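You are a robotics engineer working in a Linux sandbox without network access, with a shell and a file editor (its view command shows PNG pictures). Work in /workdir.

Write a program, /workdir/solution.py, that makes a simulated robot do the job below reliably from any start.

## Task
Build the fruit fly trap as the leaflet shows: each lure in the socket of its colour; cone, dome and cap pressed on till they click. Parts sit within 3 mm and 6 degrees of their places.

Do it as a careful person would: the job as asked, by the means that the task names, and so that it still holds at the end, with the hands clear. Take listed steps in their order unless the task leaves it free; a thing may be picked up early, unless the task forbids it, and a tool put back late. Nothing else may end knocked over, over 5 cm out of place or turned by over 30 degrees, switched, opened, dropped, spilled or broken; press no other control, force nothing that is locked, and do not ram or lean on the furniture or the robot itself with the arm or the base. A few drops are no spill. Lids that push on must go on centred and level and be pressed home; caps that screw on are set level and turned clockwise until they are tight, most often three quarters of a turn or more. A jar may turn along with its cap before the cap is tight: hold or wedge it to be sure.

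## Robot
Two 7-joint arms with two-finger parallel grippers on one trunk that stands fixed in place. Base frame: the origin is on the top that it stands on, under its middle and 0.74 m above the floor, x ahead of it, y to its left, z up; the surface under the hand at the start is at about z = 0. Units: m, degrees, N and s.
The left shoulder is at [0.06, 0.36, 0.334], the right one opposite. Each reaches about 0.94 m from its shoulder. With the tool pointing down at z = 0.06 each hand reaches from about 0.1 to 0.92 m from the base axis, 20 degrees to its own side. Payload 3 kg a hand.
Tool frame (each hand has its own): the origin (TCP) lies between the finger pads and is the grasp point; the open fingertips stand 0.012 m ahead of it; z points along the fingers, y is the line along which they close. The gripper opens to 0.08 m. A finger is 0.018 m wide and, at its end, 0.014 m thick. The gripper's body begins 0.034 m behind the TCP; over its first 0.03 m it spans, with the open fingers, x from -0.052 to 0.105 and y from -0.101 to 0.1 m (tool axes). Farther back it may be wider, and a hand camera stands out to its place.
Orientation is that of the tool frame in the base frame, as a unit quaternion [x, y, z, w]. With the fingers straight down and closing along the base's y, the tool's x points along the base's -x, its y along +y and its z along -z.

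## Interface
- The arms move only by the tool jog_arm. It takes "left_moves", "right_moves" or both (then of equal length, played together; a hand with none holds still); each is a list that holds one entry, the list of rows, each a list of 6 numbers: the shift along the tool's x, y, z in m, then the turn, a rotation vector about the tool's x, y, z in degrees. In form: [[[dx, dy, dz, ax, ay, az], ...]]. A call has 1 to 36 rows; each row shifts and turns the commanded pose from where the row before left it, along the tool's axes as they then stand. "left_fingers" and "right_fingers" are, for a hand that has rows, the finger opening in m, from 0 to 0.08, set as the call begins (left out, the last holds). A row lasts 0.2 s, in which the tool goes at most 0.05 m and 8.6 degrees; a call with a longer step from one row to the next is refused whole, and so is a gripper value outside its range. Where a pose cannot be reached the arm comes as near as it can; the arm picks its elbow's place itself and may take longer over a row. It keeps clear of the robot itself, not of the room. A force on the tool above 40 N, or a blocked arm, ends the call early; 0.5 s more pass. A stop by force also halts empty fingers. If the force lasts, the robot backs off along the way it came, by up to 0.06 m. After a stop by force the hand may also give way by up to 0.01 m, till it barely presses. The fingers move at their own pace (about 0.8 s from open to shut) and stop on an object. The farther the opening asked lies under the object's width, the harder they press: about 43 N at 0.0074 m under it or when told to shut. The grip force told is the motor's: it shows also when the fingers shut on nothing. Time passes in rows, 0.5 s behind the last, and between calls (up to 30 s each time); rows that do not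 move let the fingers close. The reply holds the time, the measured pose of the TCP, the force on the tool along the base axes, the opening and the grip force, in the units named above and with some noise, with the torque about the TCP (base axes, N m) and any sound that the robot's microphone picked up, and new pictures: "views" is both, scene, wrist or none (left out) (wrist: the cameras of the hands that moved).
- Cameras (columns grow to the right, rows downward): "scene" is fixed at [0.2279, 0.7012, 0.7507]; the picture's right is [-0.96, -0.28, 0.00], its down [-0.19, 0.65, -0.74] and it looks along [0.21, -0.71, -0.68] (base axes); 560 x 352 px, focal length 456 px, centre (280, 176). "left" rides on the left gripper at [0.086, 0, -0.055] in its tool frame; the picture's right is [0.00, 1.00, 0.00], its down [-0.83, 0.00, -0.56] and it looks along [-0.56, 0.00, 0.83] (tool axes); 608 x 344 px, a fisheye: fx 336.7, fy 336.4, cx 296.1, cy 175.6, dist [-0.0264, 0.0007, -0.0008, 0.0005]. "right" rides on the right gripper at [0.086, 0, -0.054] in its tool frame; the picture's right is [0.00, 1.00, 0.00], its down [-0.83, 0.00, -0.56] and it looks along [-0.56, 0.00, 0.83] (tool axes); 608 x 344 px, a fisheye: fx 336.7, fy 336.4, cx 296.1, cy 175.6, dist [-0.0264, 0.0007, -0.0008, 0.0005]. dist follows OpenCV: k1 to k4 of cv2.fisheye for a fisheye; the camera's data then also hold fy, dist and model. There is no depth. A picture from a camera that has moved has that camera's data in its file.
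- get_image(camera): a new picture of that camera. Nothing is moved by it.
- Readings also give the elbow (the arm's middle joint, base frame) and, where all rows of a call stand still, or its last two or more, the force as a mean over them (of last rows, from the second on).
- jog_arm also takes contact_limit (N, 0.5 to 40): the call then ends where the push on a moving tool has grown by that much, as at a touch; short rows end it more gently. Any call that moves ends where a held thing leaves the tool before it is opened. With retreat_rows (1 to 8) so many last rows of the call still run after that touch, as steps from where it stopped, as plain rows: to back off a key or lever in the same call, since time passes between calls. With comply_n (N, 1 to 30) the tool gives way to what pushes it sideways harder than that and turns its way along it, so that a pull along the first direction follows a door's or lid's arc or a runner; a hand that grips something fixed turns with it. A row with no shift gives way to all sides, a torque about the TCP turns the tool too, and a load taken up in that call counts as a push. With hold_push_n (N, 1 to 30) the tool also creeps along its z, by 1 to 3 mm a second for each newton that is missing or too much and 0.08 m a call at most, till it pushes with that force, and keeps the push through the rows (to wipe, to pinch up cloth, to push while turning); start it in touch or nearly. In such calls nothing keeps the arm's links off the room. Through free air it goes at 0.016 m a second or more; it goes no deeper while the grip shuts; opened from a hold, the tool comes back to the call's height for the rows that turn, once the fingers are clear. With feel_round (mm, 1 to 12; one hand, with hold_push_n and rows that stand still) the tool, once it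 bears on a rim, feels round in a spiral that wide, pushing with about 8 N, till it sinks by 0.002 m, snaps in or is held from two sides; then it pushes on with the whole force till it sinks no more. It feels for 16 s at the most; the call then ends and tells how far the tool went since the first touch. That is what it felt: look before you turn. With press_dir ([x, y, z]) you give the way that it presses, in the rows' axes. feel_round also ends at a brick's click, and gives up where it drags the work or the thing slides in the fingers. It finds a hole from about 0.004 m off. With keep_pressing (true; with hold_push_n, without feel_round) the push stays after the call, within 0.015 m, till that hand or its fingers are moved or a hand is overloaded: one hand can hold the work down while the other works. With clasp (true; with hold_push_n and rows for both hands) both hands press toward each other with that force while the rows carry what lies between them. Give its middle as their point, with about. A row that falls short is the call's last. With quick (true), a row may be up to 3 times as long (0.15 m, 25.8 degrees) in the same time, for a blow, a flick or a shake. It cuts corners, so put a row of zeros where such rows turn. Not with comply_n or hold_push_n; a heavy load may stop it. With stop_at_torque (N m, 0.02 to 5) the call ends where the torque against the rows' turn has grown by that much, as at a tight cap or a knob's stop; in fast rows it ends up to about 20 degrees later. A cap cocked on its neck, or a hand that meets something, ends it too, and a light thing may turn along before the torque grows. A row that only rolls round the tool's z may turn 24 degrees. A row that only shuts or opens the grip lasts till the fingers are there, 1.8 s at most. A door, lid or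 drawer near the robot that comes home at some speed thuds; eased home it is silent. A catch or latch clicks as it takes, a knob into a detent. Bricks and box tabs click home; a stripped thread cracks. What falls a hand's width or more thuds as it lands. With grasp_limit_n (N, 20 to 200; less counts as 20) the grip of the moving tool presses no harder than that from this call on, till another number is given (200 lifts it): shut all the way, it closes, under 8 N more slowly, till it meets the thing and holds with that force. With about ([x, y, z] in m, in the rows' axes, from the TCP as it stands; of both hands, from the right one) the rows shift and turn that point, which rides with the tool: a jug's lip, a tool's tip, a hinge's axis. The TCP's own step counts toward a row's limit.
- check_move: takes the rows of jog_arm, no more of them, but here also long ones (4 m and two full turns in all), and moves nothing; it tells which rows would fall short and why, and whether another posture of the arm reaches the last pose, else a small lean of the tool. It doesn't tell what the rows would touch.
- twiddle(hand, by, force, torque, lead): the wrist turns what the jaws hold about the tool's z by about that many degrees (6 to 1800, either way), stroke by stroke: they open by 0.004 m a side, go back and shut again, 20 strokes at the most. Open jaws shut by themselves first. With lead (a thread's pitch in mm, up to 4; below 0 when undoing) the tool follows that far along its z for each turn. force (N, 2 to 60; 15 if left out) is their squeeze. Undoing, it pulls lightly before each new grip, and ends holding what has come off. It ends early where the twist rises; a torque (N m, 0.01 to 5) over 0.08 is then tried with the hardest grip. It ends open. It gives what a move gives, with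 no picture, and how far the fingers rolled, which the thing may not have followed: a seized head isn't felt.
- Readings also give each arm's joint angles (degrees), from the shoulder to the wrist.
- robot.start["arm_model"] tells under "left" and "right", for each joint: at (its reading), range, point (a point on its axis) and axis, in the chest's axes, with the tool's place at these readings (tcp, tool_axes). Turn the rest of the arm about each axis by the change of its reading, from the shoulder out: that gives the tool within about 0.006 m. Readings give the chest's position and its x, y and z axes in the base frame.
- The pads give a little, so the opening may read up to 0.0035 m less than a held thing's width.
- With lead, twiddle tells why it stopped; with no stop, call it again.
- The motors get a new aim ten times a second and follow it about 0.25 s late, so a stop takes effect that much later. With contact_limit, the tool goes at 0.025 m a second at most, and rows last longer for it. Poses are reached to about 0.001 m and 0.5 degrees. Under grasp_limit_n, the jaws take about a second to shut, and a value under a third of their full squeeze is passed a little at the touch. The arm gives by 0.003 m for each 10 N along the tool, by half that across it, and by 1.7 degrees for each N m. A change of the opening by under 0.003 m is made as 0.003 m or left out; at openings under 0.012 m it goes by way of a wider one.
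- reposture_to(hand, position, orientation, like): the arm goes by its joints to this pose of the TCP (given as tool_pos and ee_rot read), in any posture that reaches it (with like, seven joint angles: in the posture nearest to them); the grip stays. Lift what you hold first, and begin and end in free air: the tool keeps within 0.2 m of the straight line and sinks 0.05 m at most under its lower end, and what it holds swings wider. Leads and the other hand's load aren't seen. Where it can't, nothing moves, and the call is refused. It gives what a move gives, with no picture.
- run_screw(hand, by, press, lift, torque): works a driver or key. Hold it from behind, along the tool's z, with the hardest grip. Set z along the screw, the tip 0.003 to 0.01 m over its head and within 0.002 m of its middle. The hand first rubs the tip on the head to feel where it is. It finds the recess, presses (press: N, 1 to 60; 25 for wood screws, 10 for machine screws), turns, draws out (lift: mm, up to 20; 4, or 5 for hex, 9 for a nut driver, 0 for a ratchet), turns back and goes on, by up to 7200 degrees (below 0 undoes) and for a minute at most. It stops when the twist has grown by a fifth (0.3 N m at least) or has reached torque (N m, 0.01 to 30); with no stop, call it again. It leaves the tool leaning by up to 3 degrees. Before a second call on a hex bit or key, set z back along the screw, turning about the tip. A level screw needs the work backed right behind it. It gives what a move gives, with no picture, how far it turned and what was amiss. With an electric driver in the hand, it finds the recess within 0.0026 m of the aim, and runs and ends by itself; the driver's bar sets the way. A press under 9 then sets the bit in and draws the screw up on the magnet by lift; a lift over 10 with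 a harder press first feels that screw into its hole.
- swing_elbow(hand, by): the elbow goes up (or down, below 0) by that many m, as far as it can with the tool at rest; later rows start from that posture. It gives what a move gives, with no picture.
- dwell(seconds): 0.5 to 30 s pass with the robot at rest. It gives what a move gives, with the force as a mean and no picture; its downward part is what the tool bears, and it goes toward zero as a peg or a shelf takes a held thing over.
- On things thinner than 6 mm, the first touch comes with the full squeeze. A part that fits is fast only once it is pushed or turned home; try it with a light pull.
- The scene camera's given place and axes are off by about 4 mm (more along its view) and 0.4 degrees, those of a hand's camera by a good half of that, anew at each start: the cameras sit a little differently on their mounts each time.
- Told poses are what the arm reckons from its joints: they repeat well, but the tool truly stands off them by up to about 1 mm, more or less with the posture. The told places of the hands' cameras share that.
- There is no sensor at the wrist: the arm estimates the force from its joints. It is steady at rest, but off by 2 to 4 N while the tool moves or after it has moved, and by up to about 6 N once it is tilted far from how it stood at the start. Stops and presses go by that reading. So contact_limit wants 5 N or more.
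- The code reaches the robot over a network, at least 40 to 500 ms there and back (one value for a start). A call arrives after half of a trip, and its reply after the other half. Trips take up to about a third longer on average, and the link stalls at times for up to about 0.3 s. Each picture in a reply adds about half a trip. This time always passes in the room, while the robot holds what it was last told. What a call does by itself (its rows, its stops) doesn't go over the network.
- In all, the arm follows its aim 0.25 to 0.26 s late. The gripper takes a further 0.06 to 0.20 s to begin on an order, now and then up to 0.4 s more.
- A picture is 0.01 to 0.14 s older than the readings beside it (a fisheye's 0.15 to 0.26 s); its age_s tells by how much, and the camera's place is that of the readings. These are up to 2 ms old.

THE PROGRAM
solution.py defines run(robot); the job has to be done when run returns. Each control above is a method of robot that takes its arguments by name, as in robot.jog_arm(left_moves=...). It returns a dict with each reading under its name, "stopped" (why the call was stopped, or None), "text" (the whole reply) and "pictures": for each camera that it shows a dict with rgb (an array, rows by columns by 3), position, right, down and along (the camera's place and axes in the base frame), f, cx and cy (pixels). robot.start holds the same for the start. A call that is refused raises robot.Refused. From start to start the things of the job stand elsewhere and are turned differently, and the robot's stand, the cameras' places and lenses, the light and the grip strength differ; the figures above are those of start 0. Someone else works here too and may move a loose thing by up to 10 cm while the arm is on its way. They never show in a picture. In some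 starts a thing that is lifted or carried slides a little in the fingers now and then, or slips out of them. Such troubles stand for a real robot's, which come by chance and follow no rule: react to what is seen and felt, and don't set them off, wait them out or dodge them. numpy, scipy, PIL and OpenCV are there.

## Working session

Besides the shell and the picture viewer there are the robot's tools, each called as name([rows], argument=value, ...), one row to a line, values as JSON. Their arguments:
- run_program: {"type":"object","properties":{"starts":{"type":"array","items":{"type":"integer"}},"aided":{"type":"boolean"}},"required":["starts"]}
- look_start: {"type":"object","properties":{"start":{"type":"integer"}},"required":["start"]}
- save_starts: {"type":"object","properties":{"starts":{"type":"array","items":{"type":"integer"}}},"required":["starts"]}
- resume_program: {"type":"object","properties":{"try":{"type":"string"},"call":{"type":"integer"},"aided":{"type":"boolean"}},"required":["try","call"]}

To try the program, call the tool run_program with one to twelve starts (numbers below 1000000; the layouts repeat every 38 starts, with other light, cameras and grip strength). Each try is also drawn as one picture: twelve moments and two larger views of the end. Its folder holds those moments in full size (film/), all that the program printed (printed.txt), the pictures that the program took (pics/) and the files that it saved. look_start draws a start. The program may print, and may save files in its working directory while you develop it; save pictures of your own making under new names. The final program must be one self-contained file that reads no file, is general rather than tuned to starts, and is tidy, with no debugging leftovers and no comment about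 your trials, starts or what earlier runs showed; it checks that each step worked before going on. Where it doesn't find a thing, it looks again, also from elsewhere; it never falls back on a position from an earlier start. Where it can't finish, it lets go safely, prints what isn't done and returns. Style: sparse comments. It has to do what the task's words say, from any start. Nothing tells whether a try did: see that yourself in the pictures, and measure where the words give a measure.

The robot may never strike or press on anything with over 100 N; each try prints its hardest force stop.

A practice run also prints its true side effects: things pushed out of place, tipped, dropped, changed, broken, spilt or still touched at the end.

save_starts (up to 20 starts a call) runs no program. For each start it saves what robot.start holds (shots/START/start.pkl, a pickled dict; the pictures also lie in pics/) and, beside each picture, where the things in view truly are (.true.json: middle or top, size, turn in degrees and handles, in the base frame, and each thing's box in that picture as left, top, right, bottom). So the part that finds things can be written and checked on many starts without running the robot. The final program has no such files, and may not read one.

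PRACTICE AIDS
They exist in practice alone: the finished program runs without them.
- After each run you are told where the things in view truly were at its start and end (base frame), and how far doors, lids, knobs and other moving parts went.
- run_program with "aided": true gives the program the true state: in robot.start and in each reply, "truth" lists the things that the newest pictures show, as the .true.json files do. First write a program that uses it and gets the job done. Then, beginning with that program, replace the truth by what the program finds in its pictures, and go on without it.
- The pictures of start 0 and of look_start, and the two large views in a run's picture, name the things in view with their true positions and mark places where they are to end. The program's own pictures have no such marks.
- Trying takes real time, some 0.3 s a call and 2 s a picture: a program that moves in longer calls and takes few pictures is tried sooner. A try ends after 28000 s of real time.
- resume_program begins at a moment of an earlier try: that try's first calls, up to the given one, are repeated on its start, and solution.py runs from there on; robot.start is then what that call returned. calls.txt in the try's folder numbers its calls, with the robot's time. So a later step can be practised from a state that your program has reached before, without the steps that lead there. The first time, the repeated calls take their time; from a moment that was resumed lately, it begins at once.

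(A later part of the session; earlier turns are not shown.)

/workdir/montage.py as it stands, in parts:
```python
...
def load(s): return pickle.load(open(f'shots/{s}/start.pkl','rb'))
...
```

View /workdir/pics/a.png

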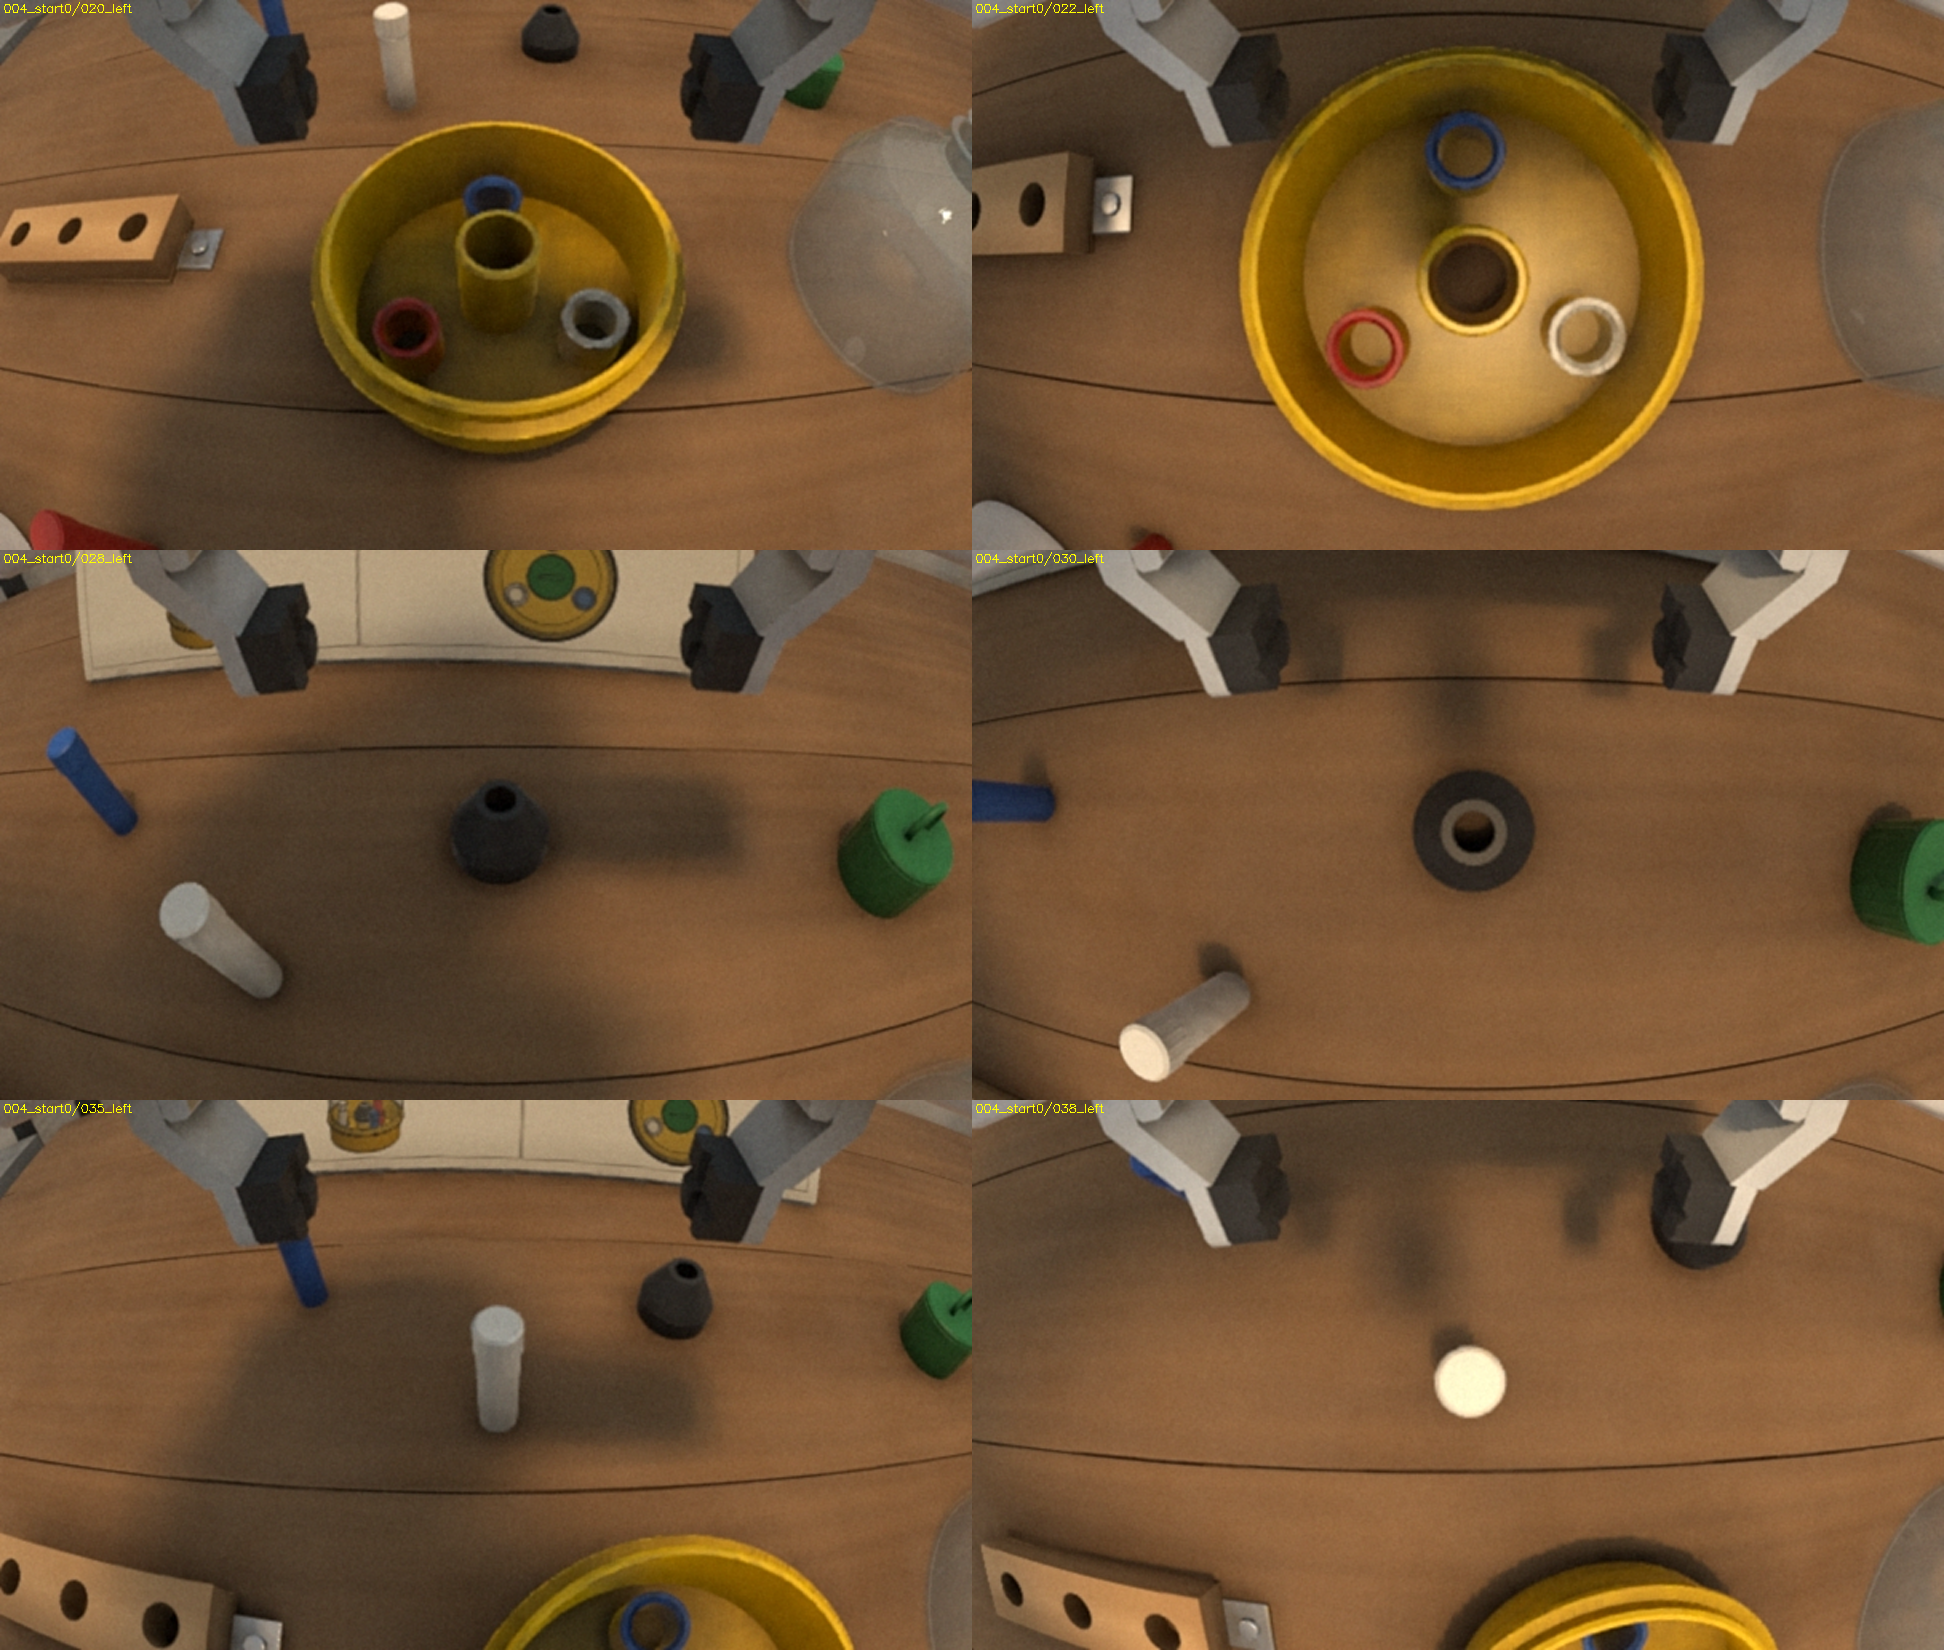

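View /workdir/pics/b.png

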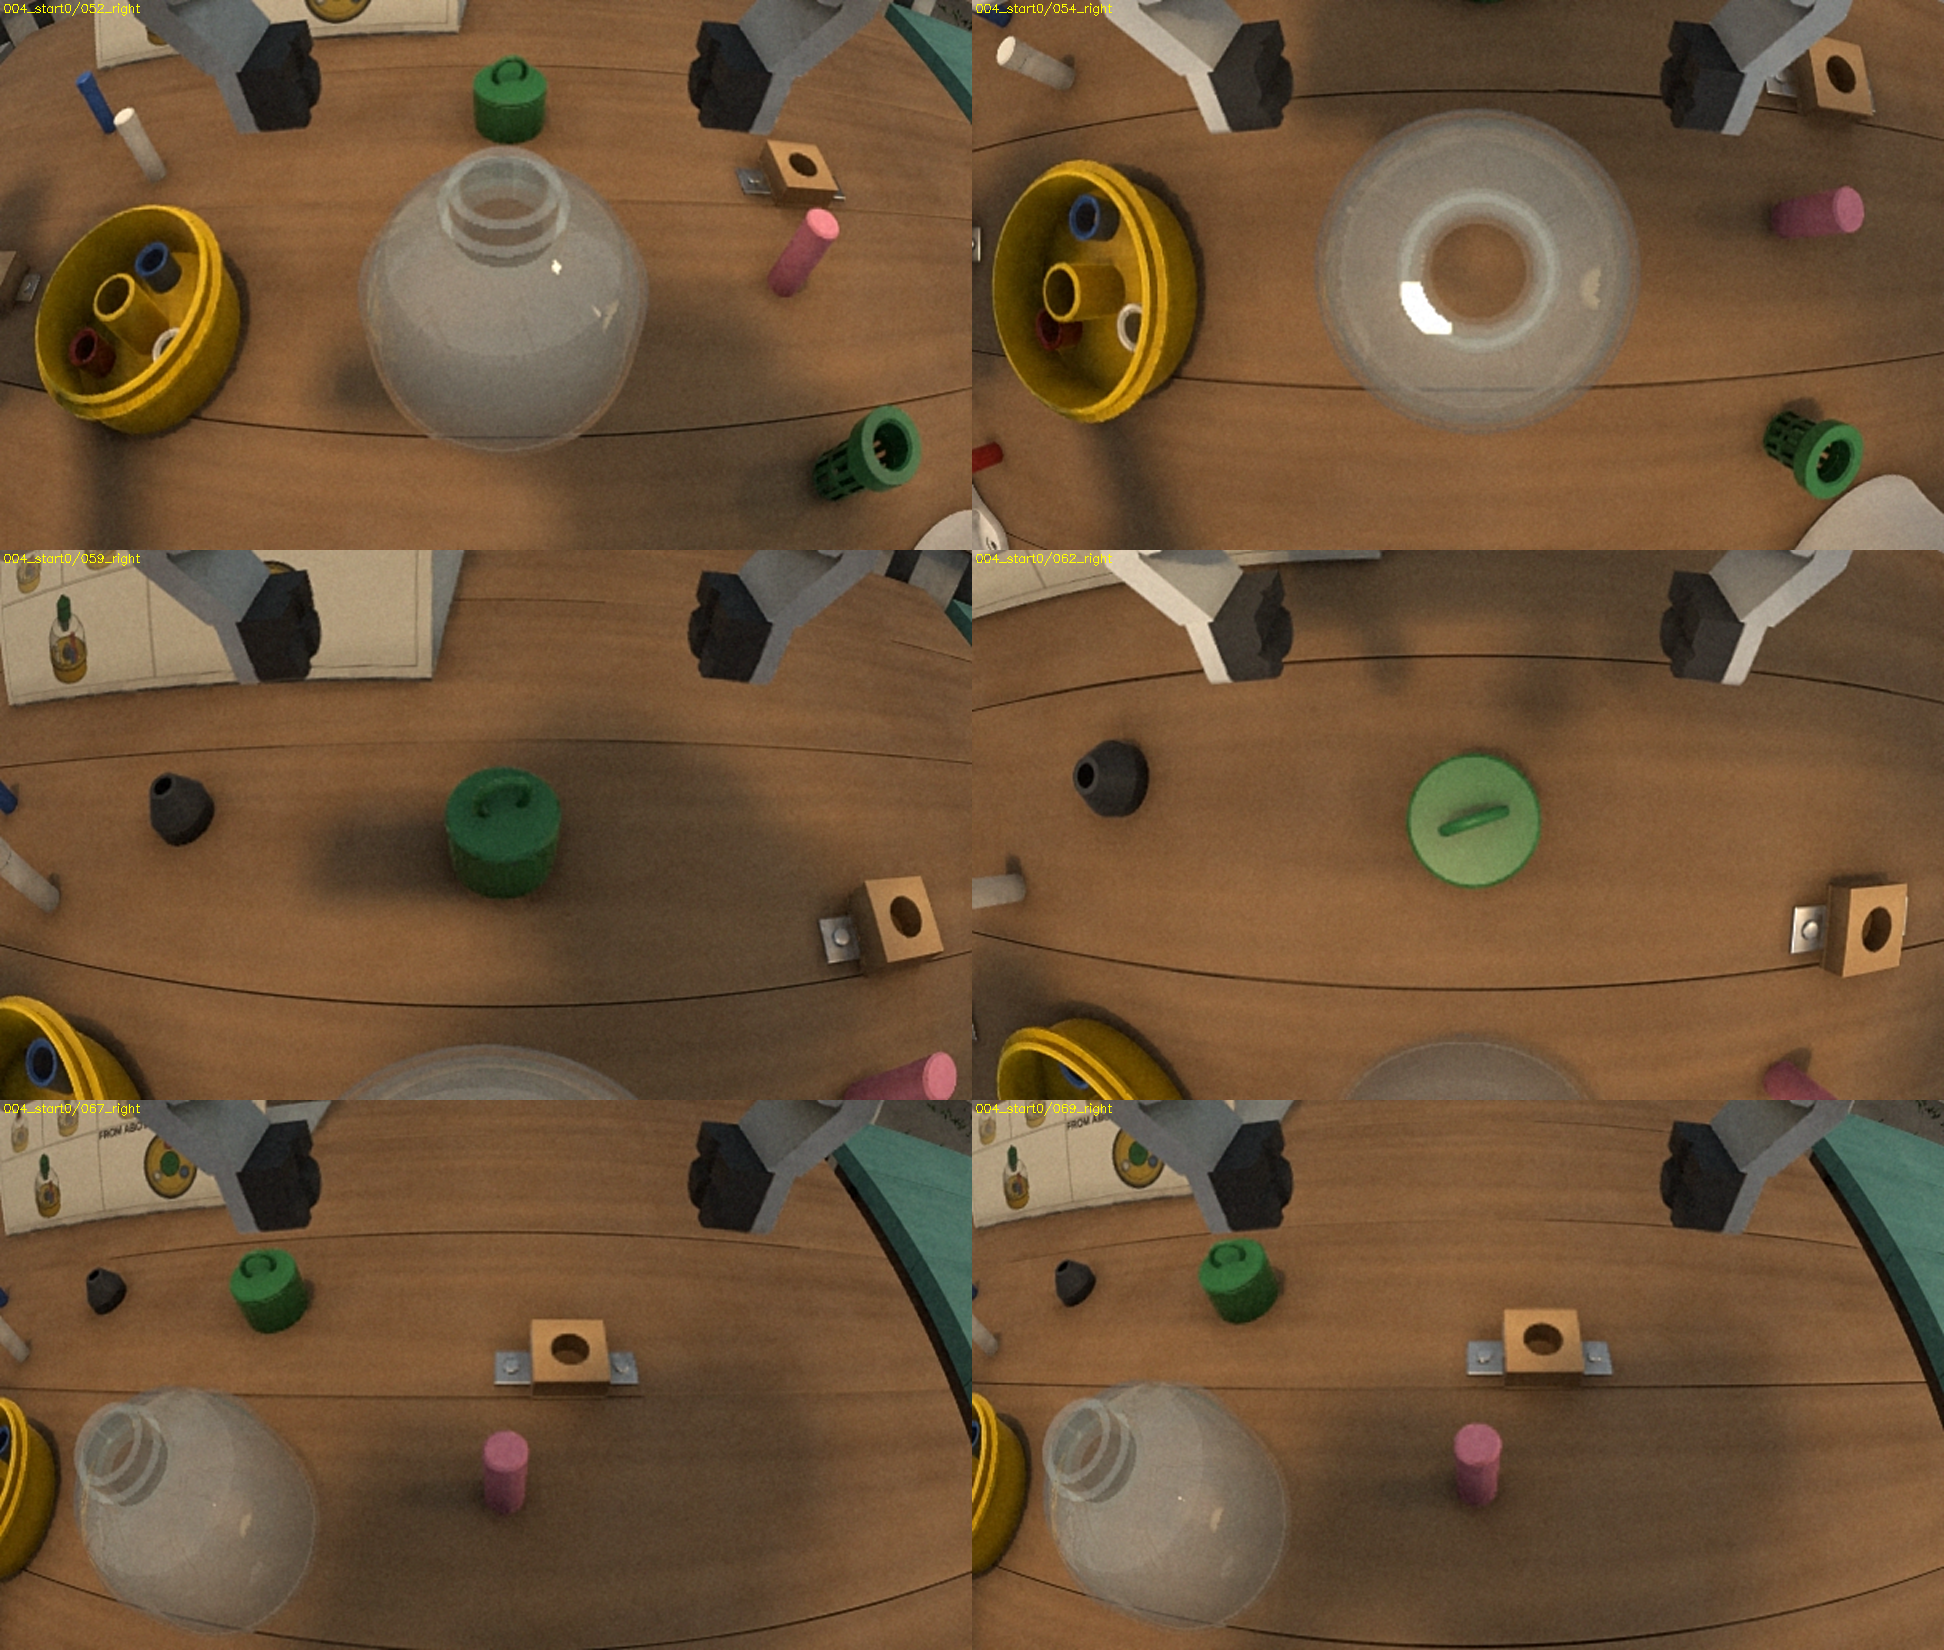

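```bash
cd /workdir; cat > dev/tab2.py <<'E'
import json,pickle,numpy as np,collections
S=collections.defaultdict(list)
for s in range(38):
    T={}
    for c in ['scene','left','right']:
        for t in json.load(open(f'shots/{s}/pics/000_{c}.true.json'))['things']: T.setdefault(t['name'],t)
    for n,t in T.items(): S[n].append((s,tuple(t['size']),t['tilt'],tuple(t['foot_top_z'])))
    d=pickle.load(open(f'shots/{s}/start.pkl','rb'))
    am=d['arm_model']
    p=d['pictures']
    print(s,d['left_tool_pos'],d['right_tool_pos'],d['left_ee_rot'],am['left']['point'][0],am['right']['point'][0],d['chest position'],p['scene']['position'],p['scene']['f'],p['scene']['rgb'].shape,p['left']['f'],p['left']['rgb'].shape,p['left'].get('model'))
for n,v in S.items():
    print(n,len(v),collections.Counter(x[1:] for x in v))
E
python3 dev/tab2.py
```

```text
0 [0.5787, 0.2941, 0.3299] [0.6134, -0.1884, 0.2579] [0.0, 1.0, 0.0, 0.0] [0.06, 0.36, 0.0] [0.06, -0.36, 0.0] [0.0, 0.0, 0.3341] [0.2279 0.7012 0.7507] 456.5 (352, 560, 3) 336.7 (344, 608, 3) fisheye
1 [0.3061, 0.4183, 0.3443] [0.6944, -0.3599, 0.2408] [-0.001, 1.0, 0.0, 0.0] [0.06, 0.36, 0.0] [0.06, -0.36, 0.0] [0.0001, -0.0001, 0.334] [-0.4307  1.1162  1.541 ] 483.6 (352, 560, 3) 336.7 (344, 608, 3) fisheye
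2 [0.5634, 0.3185, 0.2794] [0.5385, -0.1996, 0.3231] [-0.001, 1.0, -0.001, 0.0] [0.06, 0.36, 0.0] [0.06, -0.36, 0.0] [-0.0, 0.0002, 0.334] [ 0.0071 -0.6829  0.7683] 483.6 (352, 560, 3) 336.7 (344, 608, 3) fisheye
3 [0.4208, 0.5034, 0.3572] [0.5639, -0.009, 0.2917] [0.001, 1.0, 0.0, 0.0] [0.06, 0.36, 0.0] [0.06, -0.36, 0.0] [-0.0, -0.0, 0.3339] [ 0.1416 -0.9841  0.8114] 483.6 (352, 560, 3) 336.7 (344, 608, 3) fisheye
4 [0.62, 0.2175, 0.3221] [0.5809, -0.1957, 0.2794] [0.0, 1.0, 0.0, 0.0] [0.06, 0.36, 0.0] [0.06, -0.36, 0.0] [0.0, 0.0001, 0.3341] [ 0.0183 -0.0307  1.031 ] 414.0 (352, 560, 3) 336.7 (344, 608, 3) fisheye
5 [0.5093, 0.2783, 0.3243] [0.6576, -0.2049, 0.2484] [0.0, 1.0, 0.0, 0.0] [0.06, 0.36, 0.0] [0.06, -0.36, 0.0] [0.0, 0.0001, 0.3339] [ 0.1276 -0.1149  1.0297] 392.3 (352, 560, 3) 336.7 (344, 608, 3) fisheye
6 [0.4372, 0.4777, 0.269] [0.6788, -0.0567, 0.2929] [0.001, 1.0, 0.0, 0.0] [0.06, 0.36, 0.0] [0.06, -0.36, 0.0] [-0.0001, -0.0001, 0.3339] [-0.0951 -0.4503  0.9095] 408.7 (352, 560, 3) 336.7 (344, 608, 3) fisheye
7 [0.5545, 0.0764, 0.3406] [0.4371, -0.3783, 0.354] [0.0, 1.0, 0.0, 0.0] [0.06, 0.36, 0.0] [0.06, -0.36, 0.0] [0.0, 0.0001, 0.334] [ 0.0014 -0.0449  1.0716] 483.6 (352, 560, 3) 336.7 (344, 608, 3) fisheye
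8 [0.6157, 0.1262, 0.2513] [0.6943, -0.3602, 0.2505] [0.001, 1.0, 0.0, 0.001] [0.06, 0.36, 0.0] [0.06, -0.36, 0.0] [-0.0, -0.0001, 0.3339] [-0.197   1.2587  1.2064] 483.6 (352, 560, 3) 336.7 (344, 608, 3) fisheye
9 [0.4333, 0.541, 0.3573] [0.5194, 0.0591, 0.2641] [0.0, 1.0, 0.0, 0.0] [0.06, 0.36, 0.0] [0.06, -0.36, 0.0] [-0.0001, 0.0, 0.3342] [-0.8549  1.6869  1.3878] 483.6 (352, 560, 3) 336.7 (344, 608, 3) fisheye
10 [0.4937, 0.495, 0.2689] [0.5215, -0.0143, 0.2816] [0.0, 1.0, 0.0, 0.001] [0.06, 0.36, 0.0] [0.06, -0.36, 0.0] [-0.0001, 0.0001, 0.3342] [-0.2252 -0.4462  0.7141] 483.6 (352, 560, 3) 336.7 (344, 608, 3) fisheye
11 [0.3988, 0.4636, 0.2548] [0.5579, 0.0436, 0.3541] [0.001, 1.0, 0.0, 0.0] [0.06, 0.36, 0.0] [0.06, -0.36, 0.0] [0.0, -0.0002, 0.3339] [0.0583 0.091  1.0788] 287.5 (352, 560, 3) 336.7 (344, 608, 3) fisheye
12 [0.5508, 0.2858, 0.3087] [0.6374, -0.2089, 0.3146] [0.001, 1.0, 0.0, 0.001] [0.06, 0.36, 0.0] [0.06, -0.36, 0.0] [0.0, -0.0, 0.3341] [0.0538 0.7467 0.8385] 483.6 (352, 560, 3) 336.7 (344, 608, 3) fisheye
13 [0.5533, 0.0776, 0.277] [0.5622, -0.2973, 0.3411] [0.0, 1.0, 0.0, 0.0] [0.06, 0.36, 0.0] [0.06, -0.36, 0.0] [-0.0001, 0.0, 0.3338] [ 0.1481 -0.8477  0.7762] 398.3 (352, 560, 3) 336.7 (344, 608, 3) fisheye
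14 [0.5117, 0.3591, 0.2552] [0.54, -0.1867, 0.301] [-0.002, 1.0, -0.001, -0.001] [0.06, 0.36, 0.0] [0.06, -0.36, 0.0] [0.0001, -0.0, 0.3339] [ 0.0315 -0.6257  0.7316] 483.6 (352, 560, 3) 336.7 (344, 608, 3) fisheye
15 [0.5852, -0.0769, 0.306] [0.6948, -0.3593, 0.241] [0.0, 1.0, 0.0, 0.0] [0.06, 0.36, 0.0] [0.06, -0.36, 0.0] [0.0002, 0.0001, 0.334] [ 0.0087 -0.0513  1.1948] 255.7 (352, 560, 3) 336.7 (344, 608, 3) fisheye
16 [0.485, 0.0065, 0.2676] [0.3762, -0.4977, 0.3487] [0.0, 1.0, 0.0, 0.0] [0.06, 0.36, 0.0] [0.06, -0.36, 0.0] [-0.0002, -0.0, 0.3341] [ 0.1599 -0.9144  0.5494] 483.6 (352, 560, 3) 336.7 (344, 608, 3) fisheye
17 [0.543, 0.1356, 0.2637] [0.4863, -0.3051, 0.3209] [0.0, 1.0, 0.0, 0.0] [0.06, 0.36, 0.0] [0.06, -0.36, 0.0] [-0.0001, 0.0001, 0.334] [0.2169 0.5995 0.7595] 483.6 (352, 560, 3) 336.7 (344, 608, 3) fisheye
18 [0.5101, 0.2378, 0.264] [0.5105, -0.218, 0.2974] [0.0, 1.0, 0.0, 0.0] [0.06, 0.36, 0.0] [0.06, -0.36, 0.0] [0.0, -0.0001, 0.3341] [0.0563 0.7858 0.7442] 337.9 (352, 560, 3) 336.7 (344, 608, 3) fisheye
19 [0.585, 0.1269, 0.2653] [0.5334, -0.348, 0.3487] [0.0, 1.0, 0.0, 0.0] [0.06, 0.36, 0.0] [0.06, -0.36, 0.0] [-0.0, -0.0, 0.334] [ 0.0487 -0.1109  1.114 ] 470.1 (352, 560, 3) 336.7 (344, 608, 3) fisheye
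20 [0.5326, 0.4097, 0.2603] [0.5856, -0.0377, 0.354] [0.0, 1.0, 0.0, 0.0] [0.06, 0.36, 0.0] [0.06, -0.36, 0.0] [0.0, -0.0, 0.3341] [ 0.2302 -0.7556  0.6701] 432.1 (352, 560, 3) 336.7 (344, 608, 3) fisheye
21 [0.531, 0.2438, 0.3253] [0.5286, -0.1558, 0.3344] [0.0, 1.0, 0.0, 0.0] [0.06, 0.36, 0.0] [0.06, -0.36, 0.0] [-0.0001, -0.0002, 0.334] [ 0.1592 -0.7468  0.7661] 420.5 (352, 560, 3) 336.7 (344, 608, 3) fisheye
22 [0.5505, 0.4106, 0.2588] [0.5611, -0.0585, 0.3244] [0.0, 1.0, 0.0, 0.0] [0.06, 0.36, 0.0] [0.06, -0.36, 0.0] [-0.0003, -0.0001, 0.3339] [-0.773  -2.1504  1.5404] 483.6 (352, 560, 3) 336.7 (344, 608, 3) fisheye
23 [0.3984, 0.4545, 0.247] [0.6162, 0.0355, 0.2735] [0.001, 1.0, 0.0, 0.0] [0.06, 0.36, 0.0] [0.06, -0.36, 0.0] [-0.0, -0.0, 0.3341] [0.0494 1.3421 0.8887] 483.6 (352, 560, 3) 336.7 (344, 608, 3) fisheye
24 [0.4692, 0.2601, 0.3537] [0.6128, -0.209, 0.2875] [0.0, 1.0, 0.0, 0.0] [0.06, 0.36, 0.0] [0.06, -0.36, 0.0] [-0.0001, -0.0001, 0.334] [0.0285 0.6041 0.731 ] 421.6 (352, 560, 3) 336.7 (344, 608, 3) fisheye
25 [0.4845, 0.4041, 0.3249] [0.5173, -0.0267, 0.3308] [0.0, 1.0, 0.0, 0.0] [0.06, 0.36, 0.0] [0.06, -0.36, 0.0] [0.0001, -0.0, 0.3339] [-0.0043 -0.0218  1.018 ] 357.7 (352, 560, 3) 336.7 (344, 608, 3) fisheye
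26 [0.46, 0.5245, 0.3327] [0.5787, 0.0373, 0.2498] [0.0, 1.0, 0.0, 0.0] [0.06, 0.36, 0.0] [0.06, -0.36, 0.0] [-0.0002, -0.0, 0.3339] [-0.3572 -0.4835  0.7828] 397.1 (352, 560, 3) 336.7 (344, 608, 3) fisheye
27 [0.4131, 0.5454, 0.3573] [0.485, 0.0132, 0.3266] [0.0, 1.0, 0.0, 0.0] [0.06, 0.36, 0.0] [0.06, -0.36, 0.0] [0.0002, 0.0002, 0.3339] [0.026  0.9219 0.8458] 343.0 (352, 560, 3) 336.7 (344, 608, 3) fisheye
28 [0.6454, 0.189, 0.2647] [0.491, -0.2809, 0.323] [0.002, 1.0, 0.0, 0.002] [0.06, 0.36, 0.0] [0.06, -0.36, 0.0] [-0.0, 0.0001, 0.3339] [-0.1539 -1.0378  0.9445] 483.6 (352, 560, 3) 336.7 (344, 608, 3) fisheye
29 [0.5149, 0.3411, 0.3195] [0.5308, -0.0531, 0.2587] [0.0, 1.0, 0.0, 0.001] [0.06, 0.36, 0.0] [0.06, -0.36, 0.0] [-0.0001, -0.0, 0.334] [0.0413 0.8181 0.7251] 446.3 (352, 560, 3) 336.7 (344, 608, 3) fisheye
30 [0.5448, 0.3377, 0.3061] [0.5127, -0.1317, 0.2892] [0.001, 1.0, 0.0, 0.001] [0.06, 0.36, 0.0] [0.06, -0.36, 0.0] [0.0, 0.0, 0.334] [0.1233 0.1206 1.094 ] 400.2 (352, 560, 3) 336.7 (344, 608, 3) fisheye
31 [0.5727, 0.154, 0.3387] [0.4921, -0.283, 0.2991] [0.001, 1.0, 0.0, 0.0] [0.06, 0.36, 0.0] [0.06, -0.36, 0.0] [-0.0, -0.0002, 0.334] [ 0.004  -0.0453  1.0773] 462.5 (352, 560, 3) 336.7 (344, 608, 3) fisheye
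32 [0.5209, 0.2494, 0.295] [0.5936, -0.2602, 0.2606] [0.0, 1.0, 0.0, 0.0] [0.06, 0.36, 0.0] [0.06, -0.36, 0.0] [0.0001, -0.0, 0.3338] [0.024  1.0104 0.8985] 483.6 (352, 560, 3) 336.7 (344, 608, 3) fisheye
33 [0.5319, 0.2741, 0.3514] [0.5382, -0.1322, 0.3296] [0.0, 1.0, 0.0, 0.0] [0.06, 0.36, 0.0] [0.06, -0.36, 0.0] [-0.0001, -0.0001, 0.3339] [-0.0674  0.2624  1.0507] 483.6 (352, 560, 3) 336.7 (344, 608, 3) fisheye
34 [0.4884, 0.4611, 0.2783] [0.6519, -0.0004, 0.3088] [-0.001, 1.0, 0.0, -0.001] [0.06, 0.36, 0.0] [0.06, -0.36, 0.0] [-0.0001, 0.0001, 0.3341] [-0.0034  0.8854  0.5326] 399.4 (352, 560, 3) 336.7 (344, 608, 3) fisheye
35 [0.4948, 0.3685, 0.3569] [0.6668, -0.1645, 0.3071] [0.0, 1.0, 0.0, -0.001] [0.06, 0.36, 0.0] [0.06, -0.36, 0.0] [-0.0, 0.0002, 0.3341] [-0.0012  0.0828  1.0643] 321.8 (352, 560, 3) 336.7 (344, 608, 3) fisheye
36 [0.3242, 0.4672, 0.3416] [0.5721, 0.0861, 0.3563] [0.0, 1.0, 0.0, 0.0] [0.06, 0.36, 0.0] [0.06, -0.36, 0.0] [-0.0001, -0.0001, 0.3339] [-0.3393 -0.3895  0.7647] 378.4 (352, 560, 3) 336.7 (344, 608, 3) fisheye
37 [0.6241, 0.1367, 0.3192] [0.4554, -0.3237, 0.3517] [-0.001, 1.0, -0.001, 0.0] [0.06, 0.36, 0.0] [0.06, -0.36, 0.0] [-0.0001, 0.0, 0.3341] [ 0.0546 -0.7186  0.7764] 481.8 (352, 560, 3) 336.7 (344, 608, 3) fisheye
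trap bowl 38 Counter({((0.136, 0.136, 0.048), 0, (0.0, 0.048)): 38})
red lure 37 Counter({((0.017, 0.017, 0.064), 0, (0.0, 0.064)): 36, ((0.017, 0.017, 0.064), 89, (-0.002, 0.019)): 1})
white lure 36 Counter({((0.017, 0.017, 0.064), 0, (0.0, 0.064)): 36})
blue lure 36 Counter({((0.017, 0.017, 0.064), 0, (0.0, 0.064)): 36})
green wick cage 35 Counter({((0.038, 0.038, 0.054), 0, (0.0, 0.054)): 35})
pink wick 36 Counter({((0.02, 0.02, 0.06), 0, (0.0, 0.06)): 36})
black entry cone 36 Counter({((0.038, 0.038, 0.03), 0, (0.0, 0.03)): 36})
clear dome 38 Counter({((0.134, 0.134, 0.108), 0, (0.0, 0.108)): 38})
green hanger cap 38 Counter({((0.049, 0.049, 0.057), 0, (0.0, 0.057)): 38})
leaflet 38 Counter({((0.42, 0.193, 0.265), 0, (0.0, 0.265)): 38})
```

View /workdir/pics/m1.png

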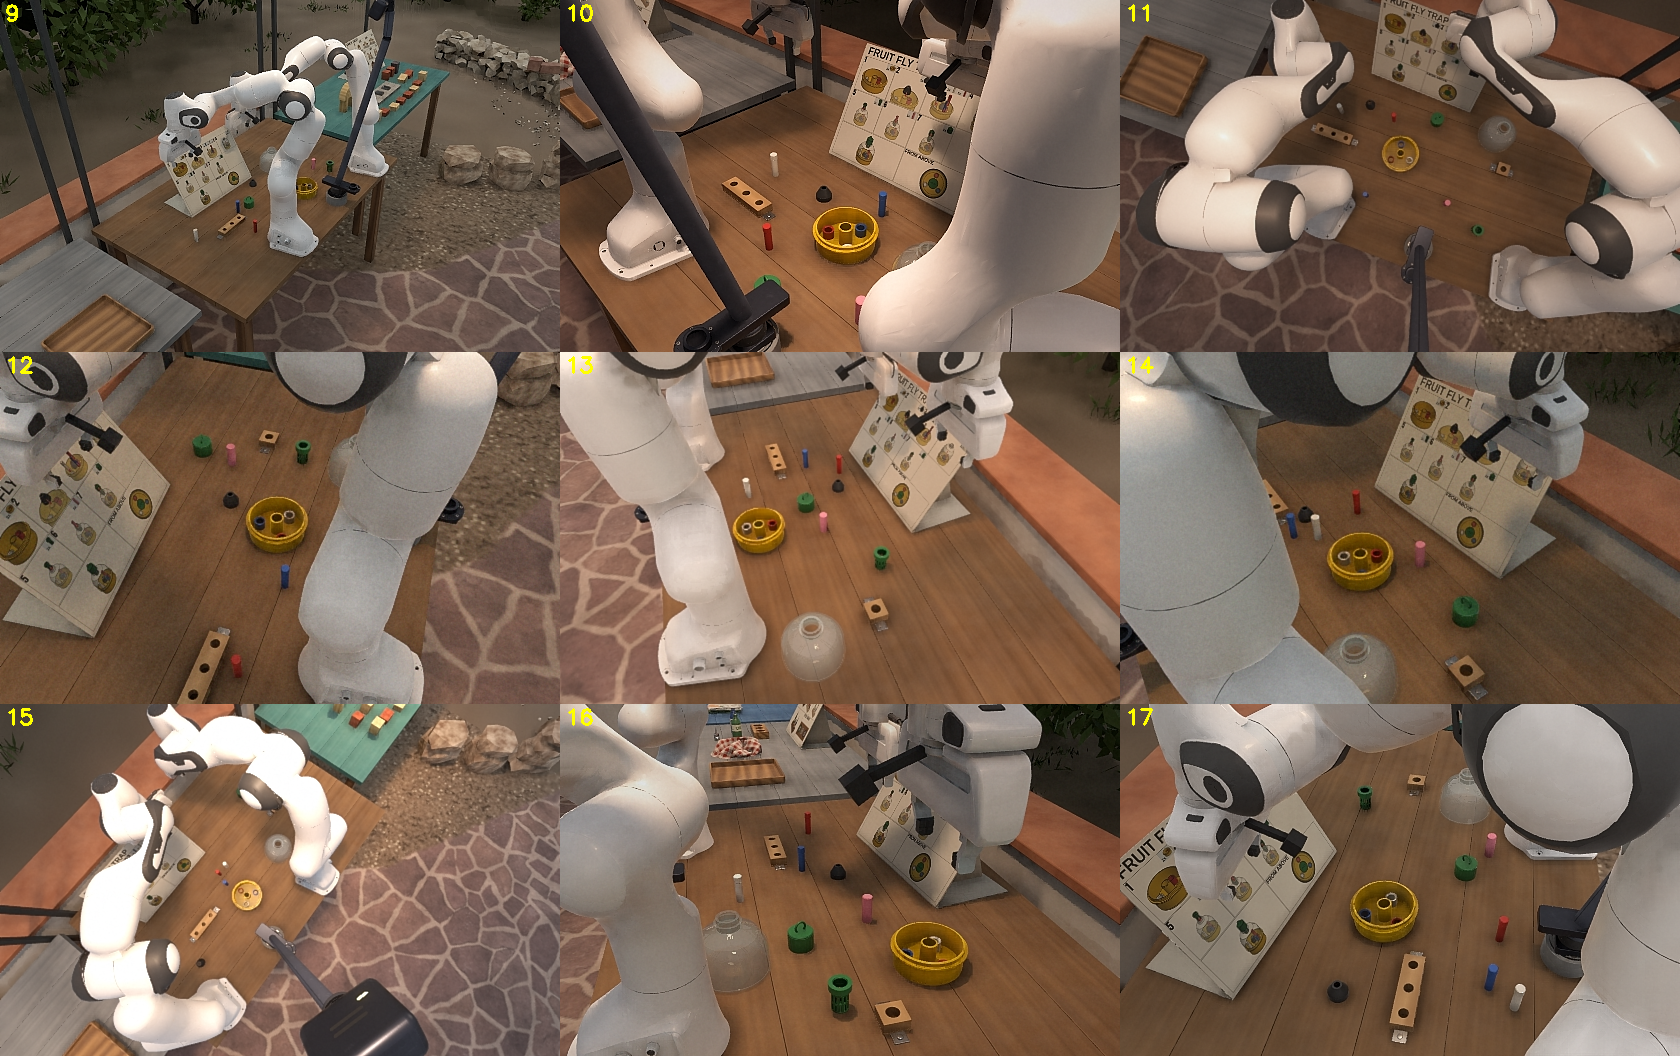

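```bash
cd /workdir; cat > dev/truth.py <<'E'
import json,pickle,numpy as np
def truth(s):
    T={}
    for c in ['scene','left','right']:
        for t in json.load(open(f'/workdir/shots/{s}/pics/000_{c}.true.json'))['things']: T.setdefault(t['name'],t)
    return T
def start(s): return pickle.load(open(f'/workdir/shots/{s}/start.pkl','rb'))
E
cat > dev/plot.py <<'E'
import sys; sys.path.insert(0,'dev')
from truth import *
import cv2
col={'trap bowl':(0,200,230),'red lure':(0,0,255),'white lure':(255,255,255),'blue lure':(255,80,0),'green wick cage':(0,255,0),'pink wick':(200,120,255),'black entry cone':(0,0,0),'clear dome':(220,220,220),'green hanger cap':(0,120,0)}
ims=[]
K=240
for s in range(38):
    im=np.full((215,340,3),110,np.uint8)
    P=lambda x,y:(int(170-y*K),int(190-x*K))
    for y in(.36,-.36):
        cv2.circle(im,P(.06,y),int(.085*K),(180,180,180),-1); cv2.circle(im,P(.06,y),int(.2*K),(140,140,140),1)
    T=truth(s)
    for n,t in T.items():
        c=t['centre']
        if t['tilt']: print(s,t)
        if n=='leaflet':
            a=np.radians(t['yaw']);u=np.array([np.cos(a),np.sin(a)]);v=np.array([-u[1],u[0]])
            cv2.polylines(im,[np.array([P(*(np.array(c[:2])+i*u*.21+j*v*.096)) for i,j in[(1,1),(1,-1),(-1,-1),(-1,1)]])],True,(200,230,230),1)
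        else: cv2.circle(im,P(*c[:2]),max(2,int(t['size'][0]/2*K)),col[n],-1)
    cv2.putText(im,str(s)+(' miss %d'%(10-len(T)) if len(T)<10 else ''),(3,14),0,.5,(0,255,255),1); im[0]=0; im[:,0]=0
    ims.append(im)
while len(ims)%5: ims.append(ims[0]*0)
cv2.imwrite('pics/a.png',np.vstack([np.hstack(ims[i:i+5]) for i in range(0,len(ims),5)]))
E
python3 dev/plot.py
```

```text
34 {'name': 'red lure', 'centre': [0.159, 0.449, 0.008], 'size': [0.017, 0.017, 0.064], 'yaw': 152.0, 'tilt': 89, 'foot_top_z': [-0.002, 0.019], 'box': [303, 295, 339, 320]}
```

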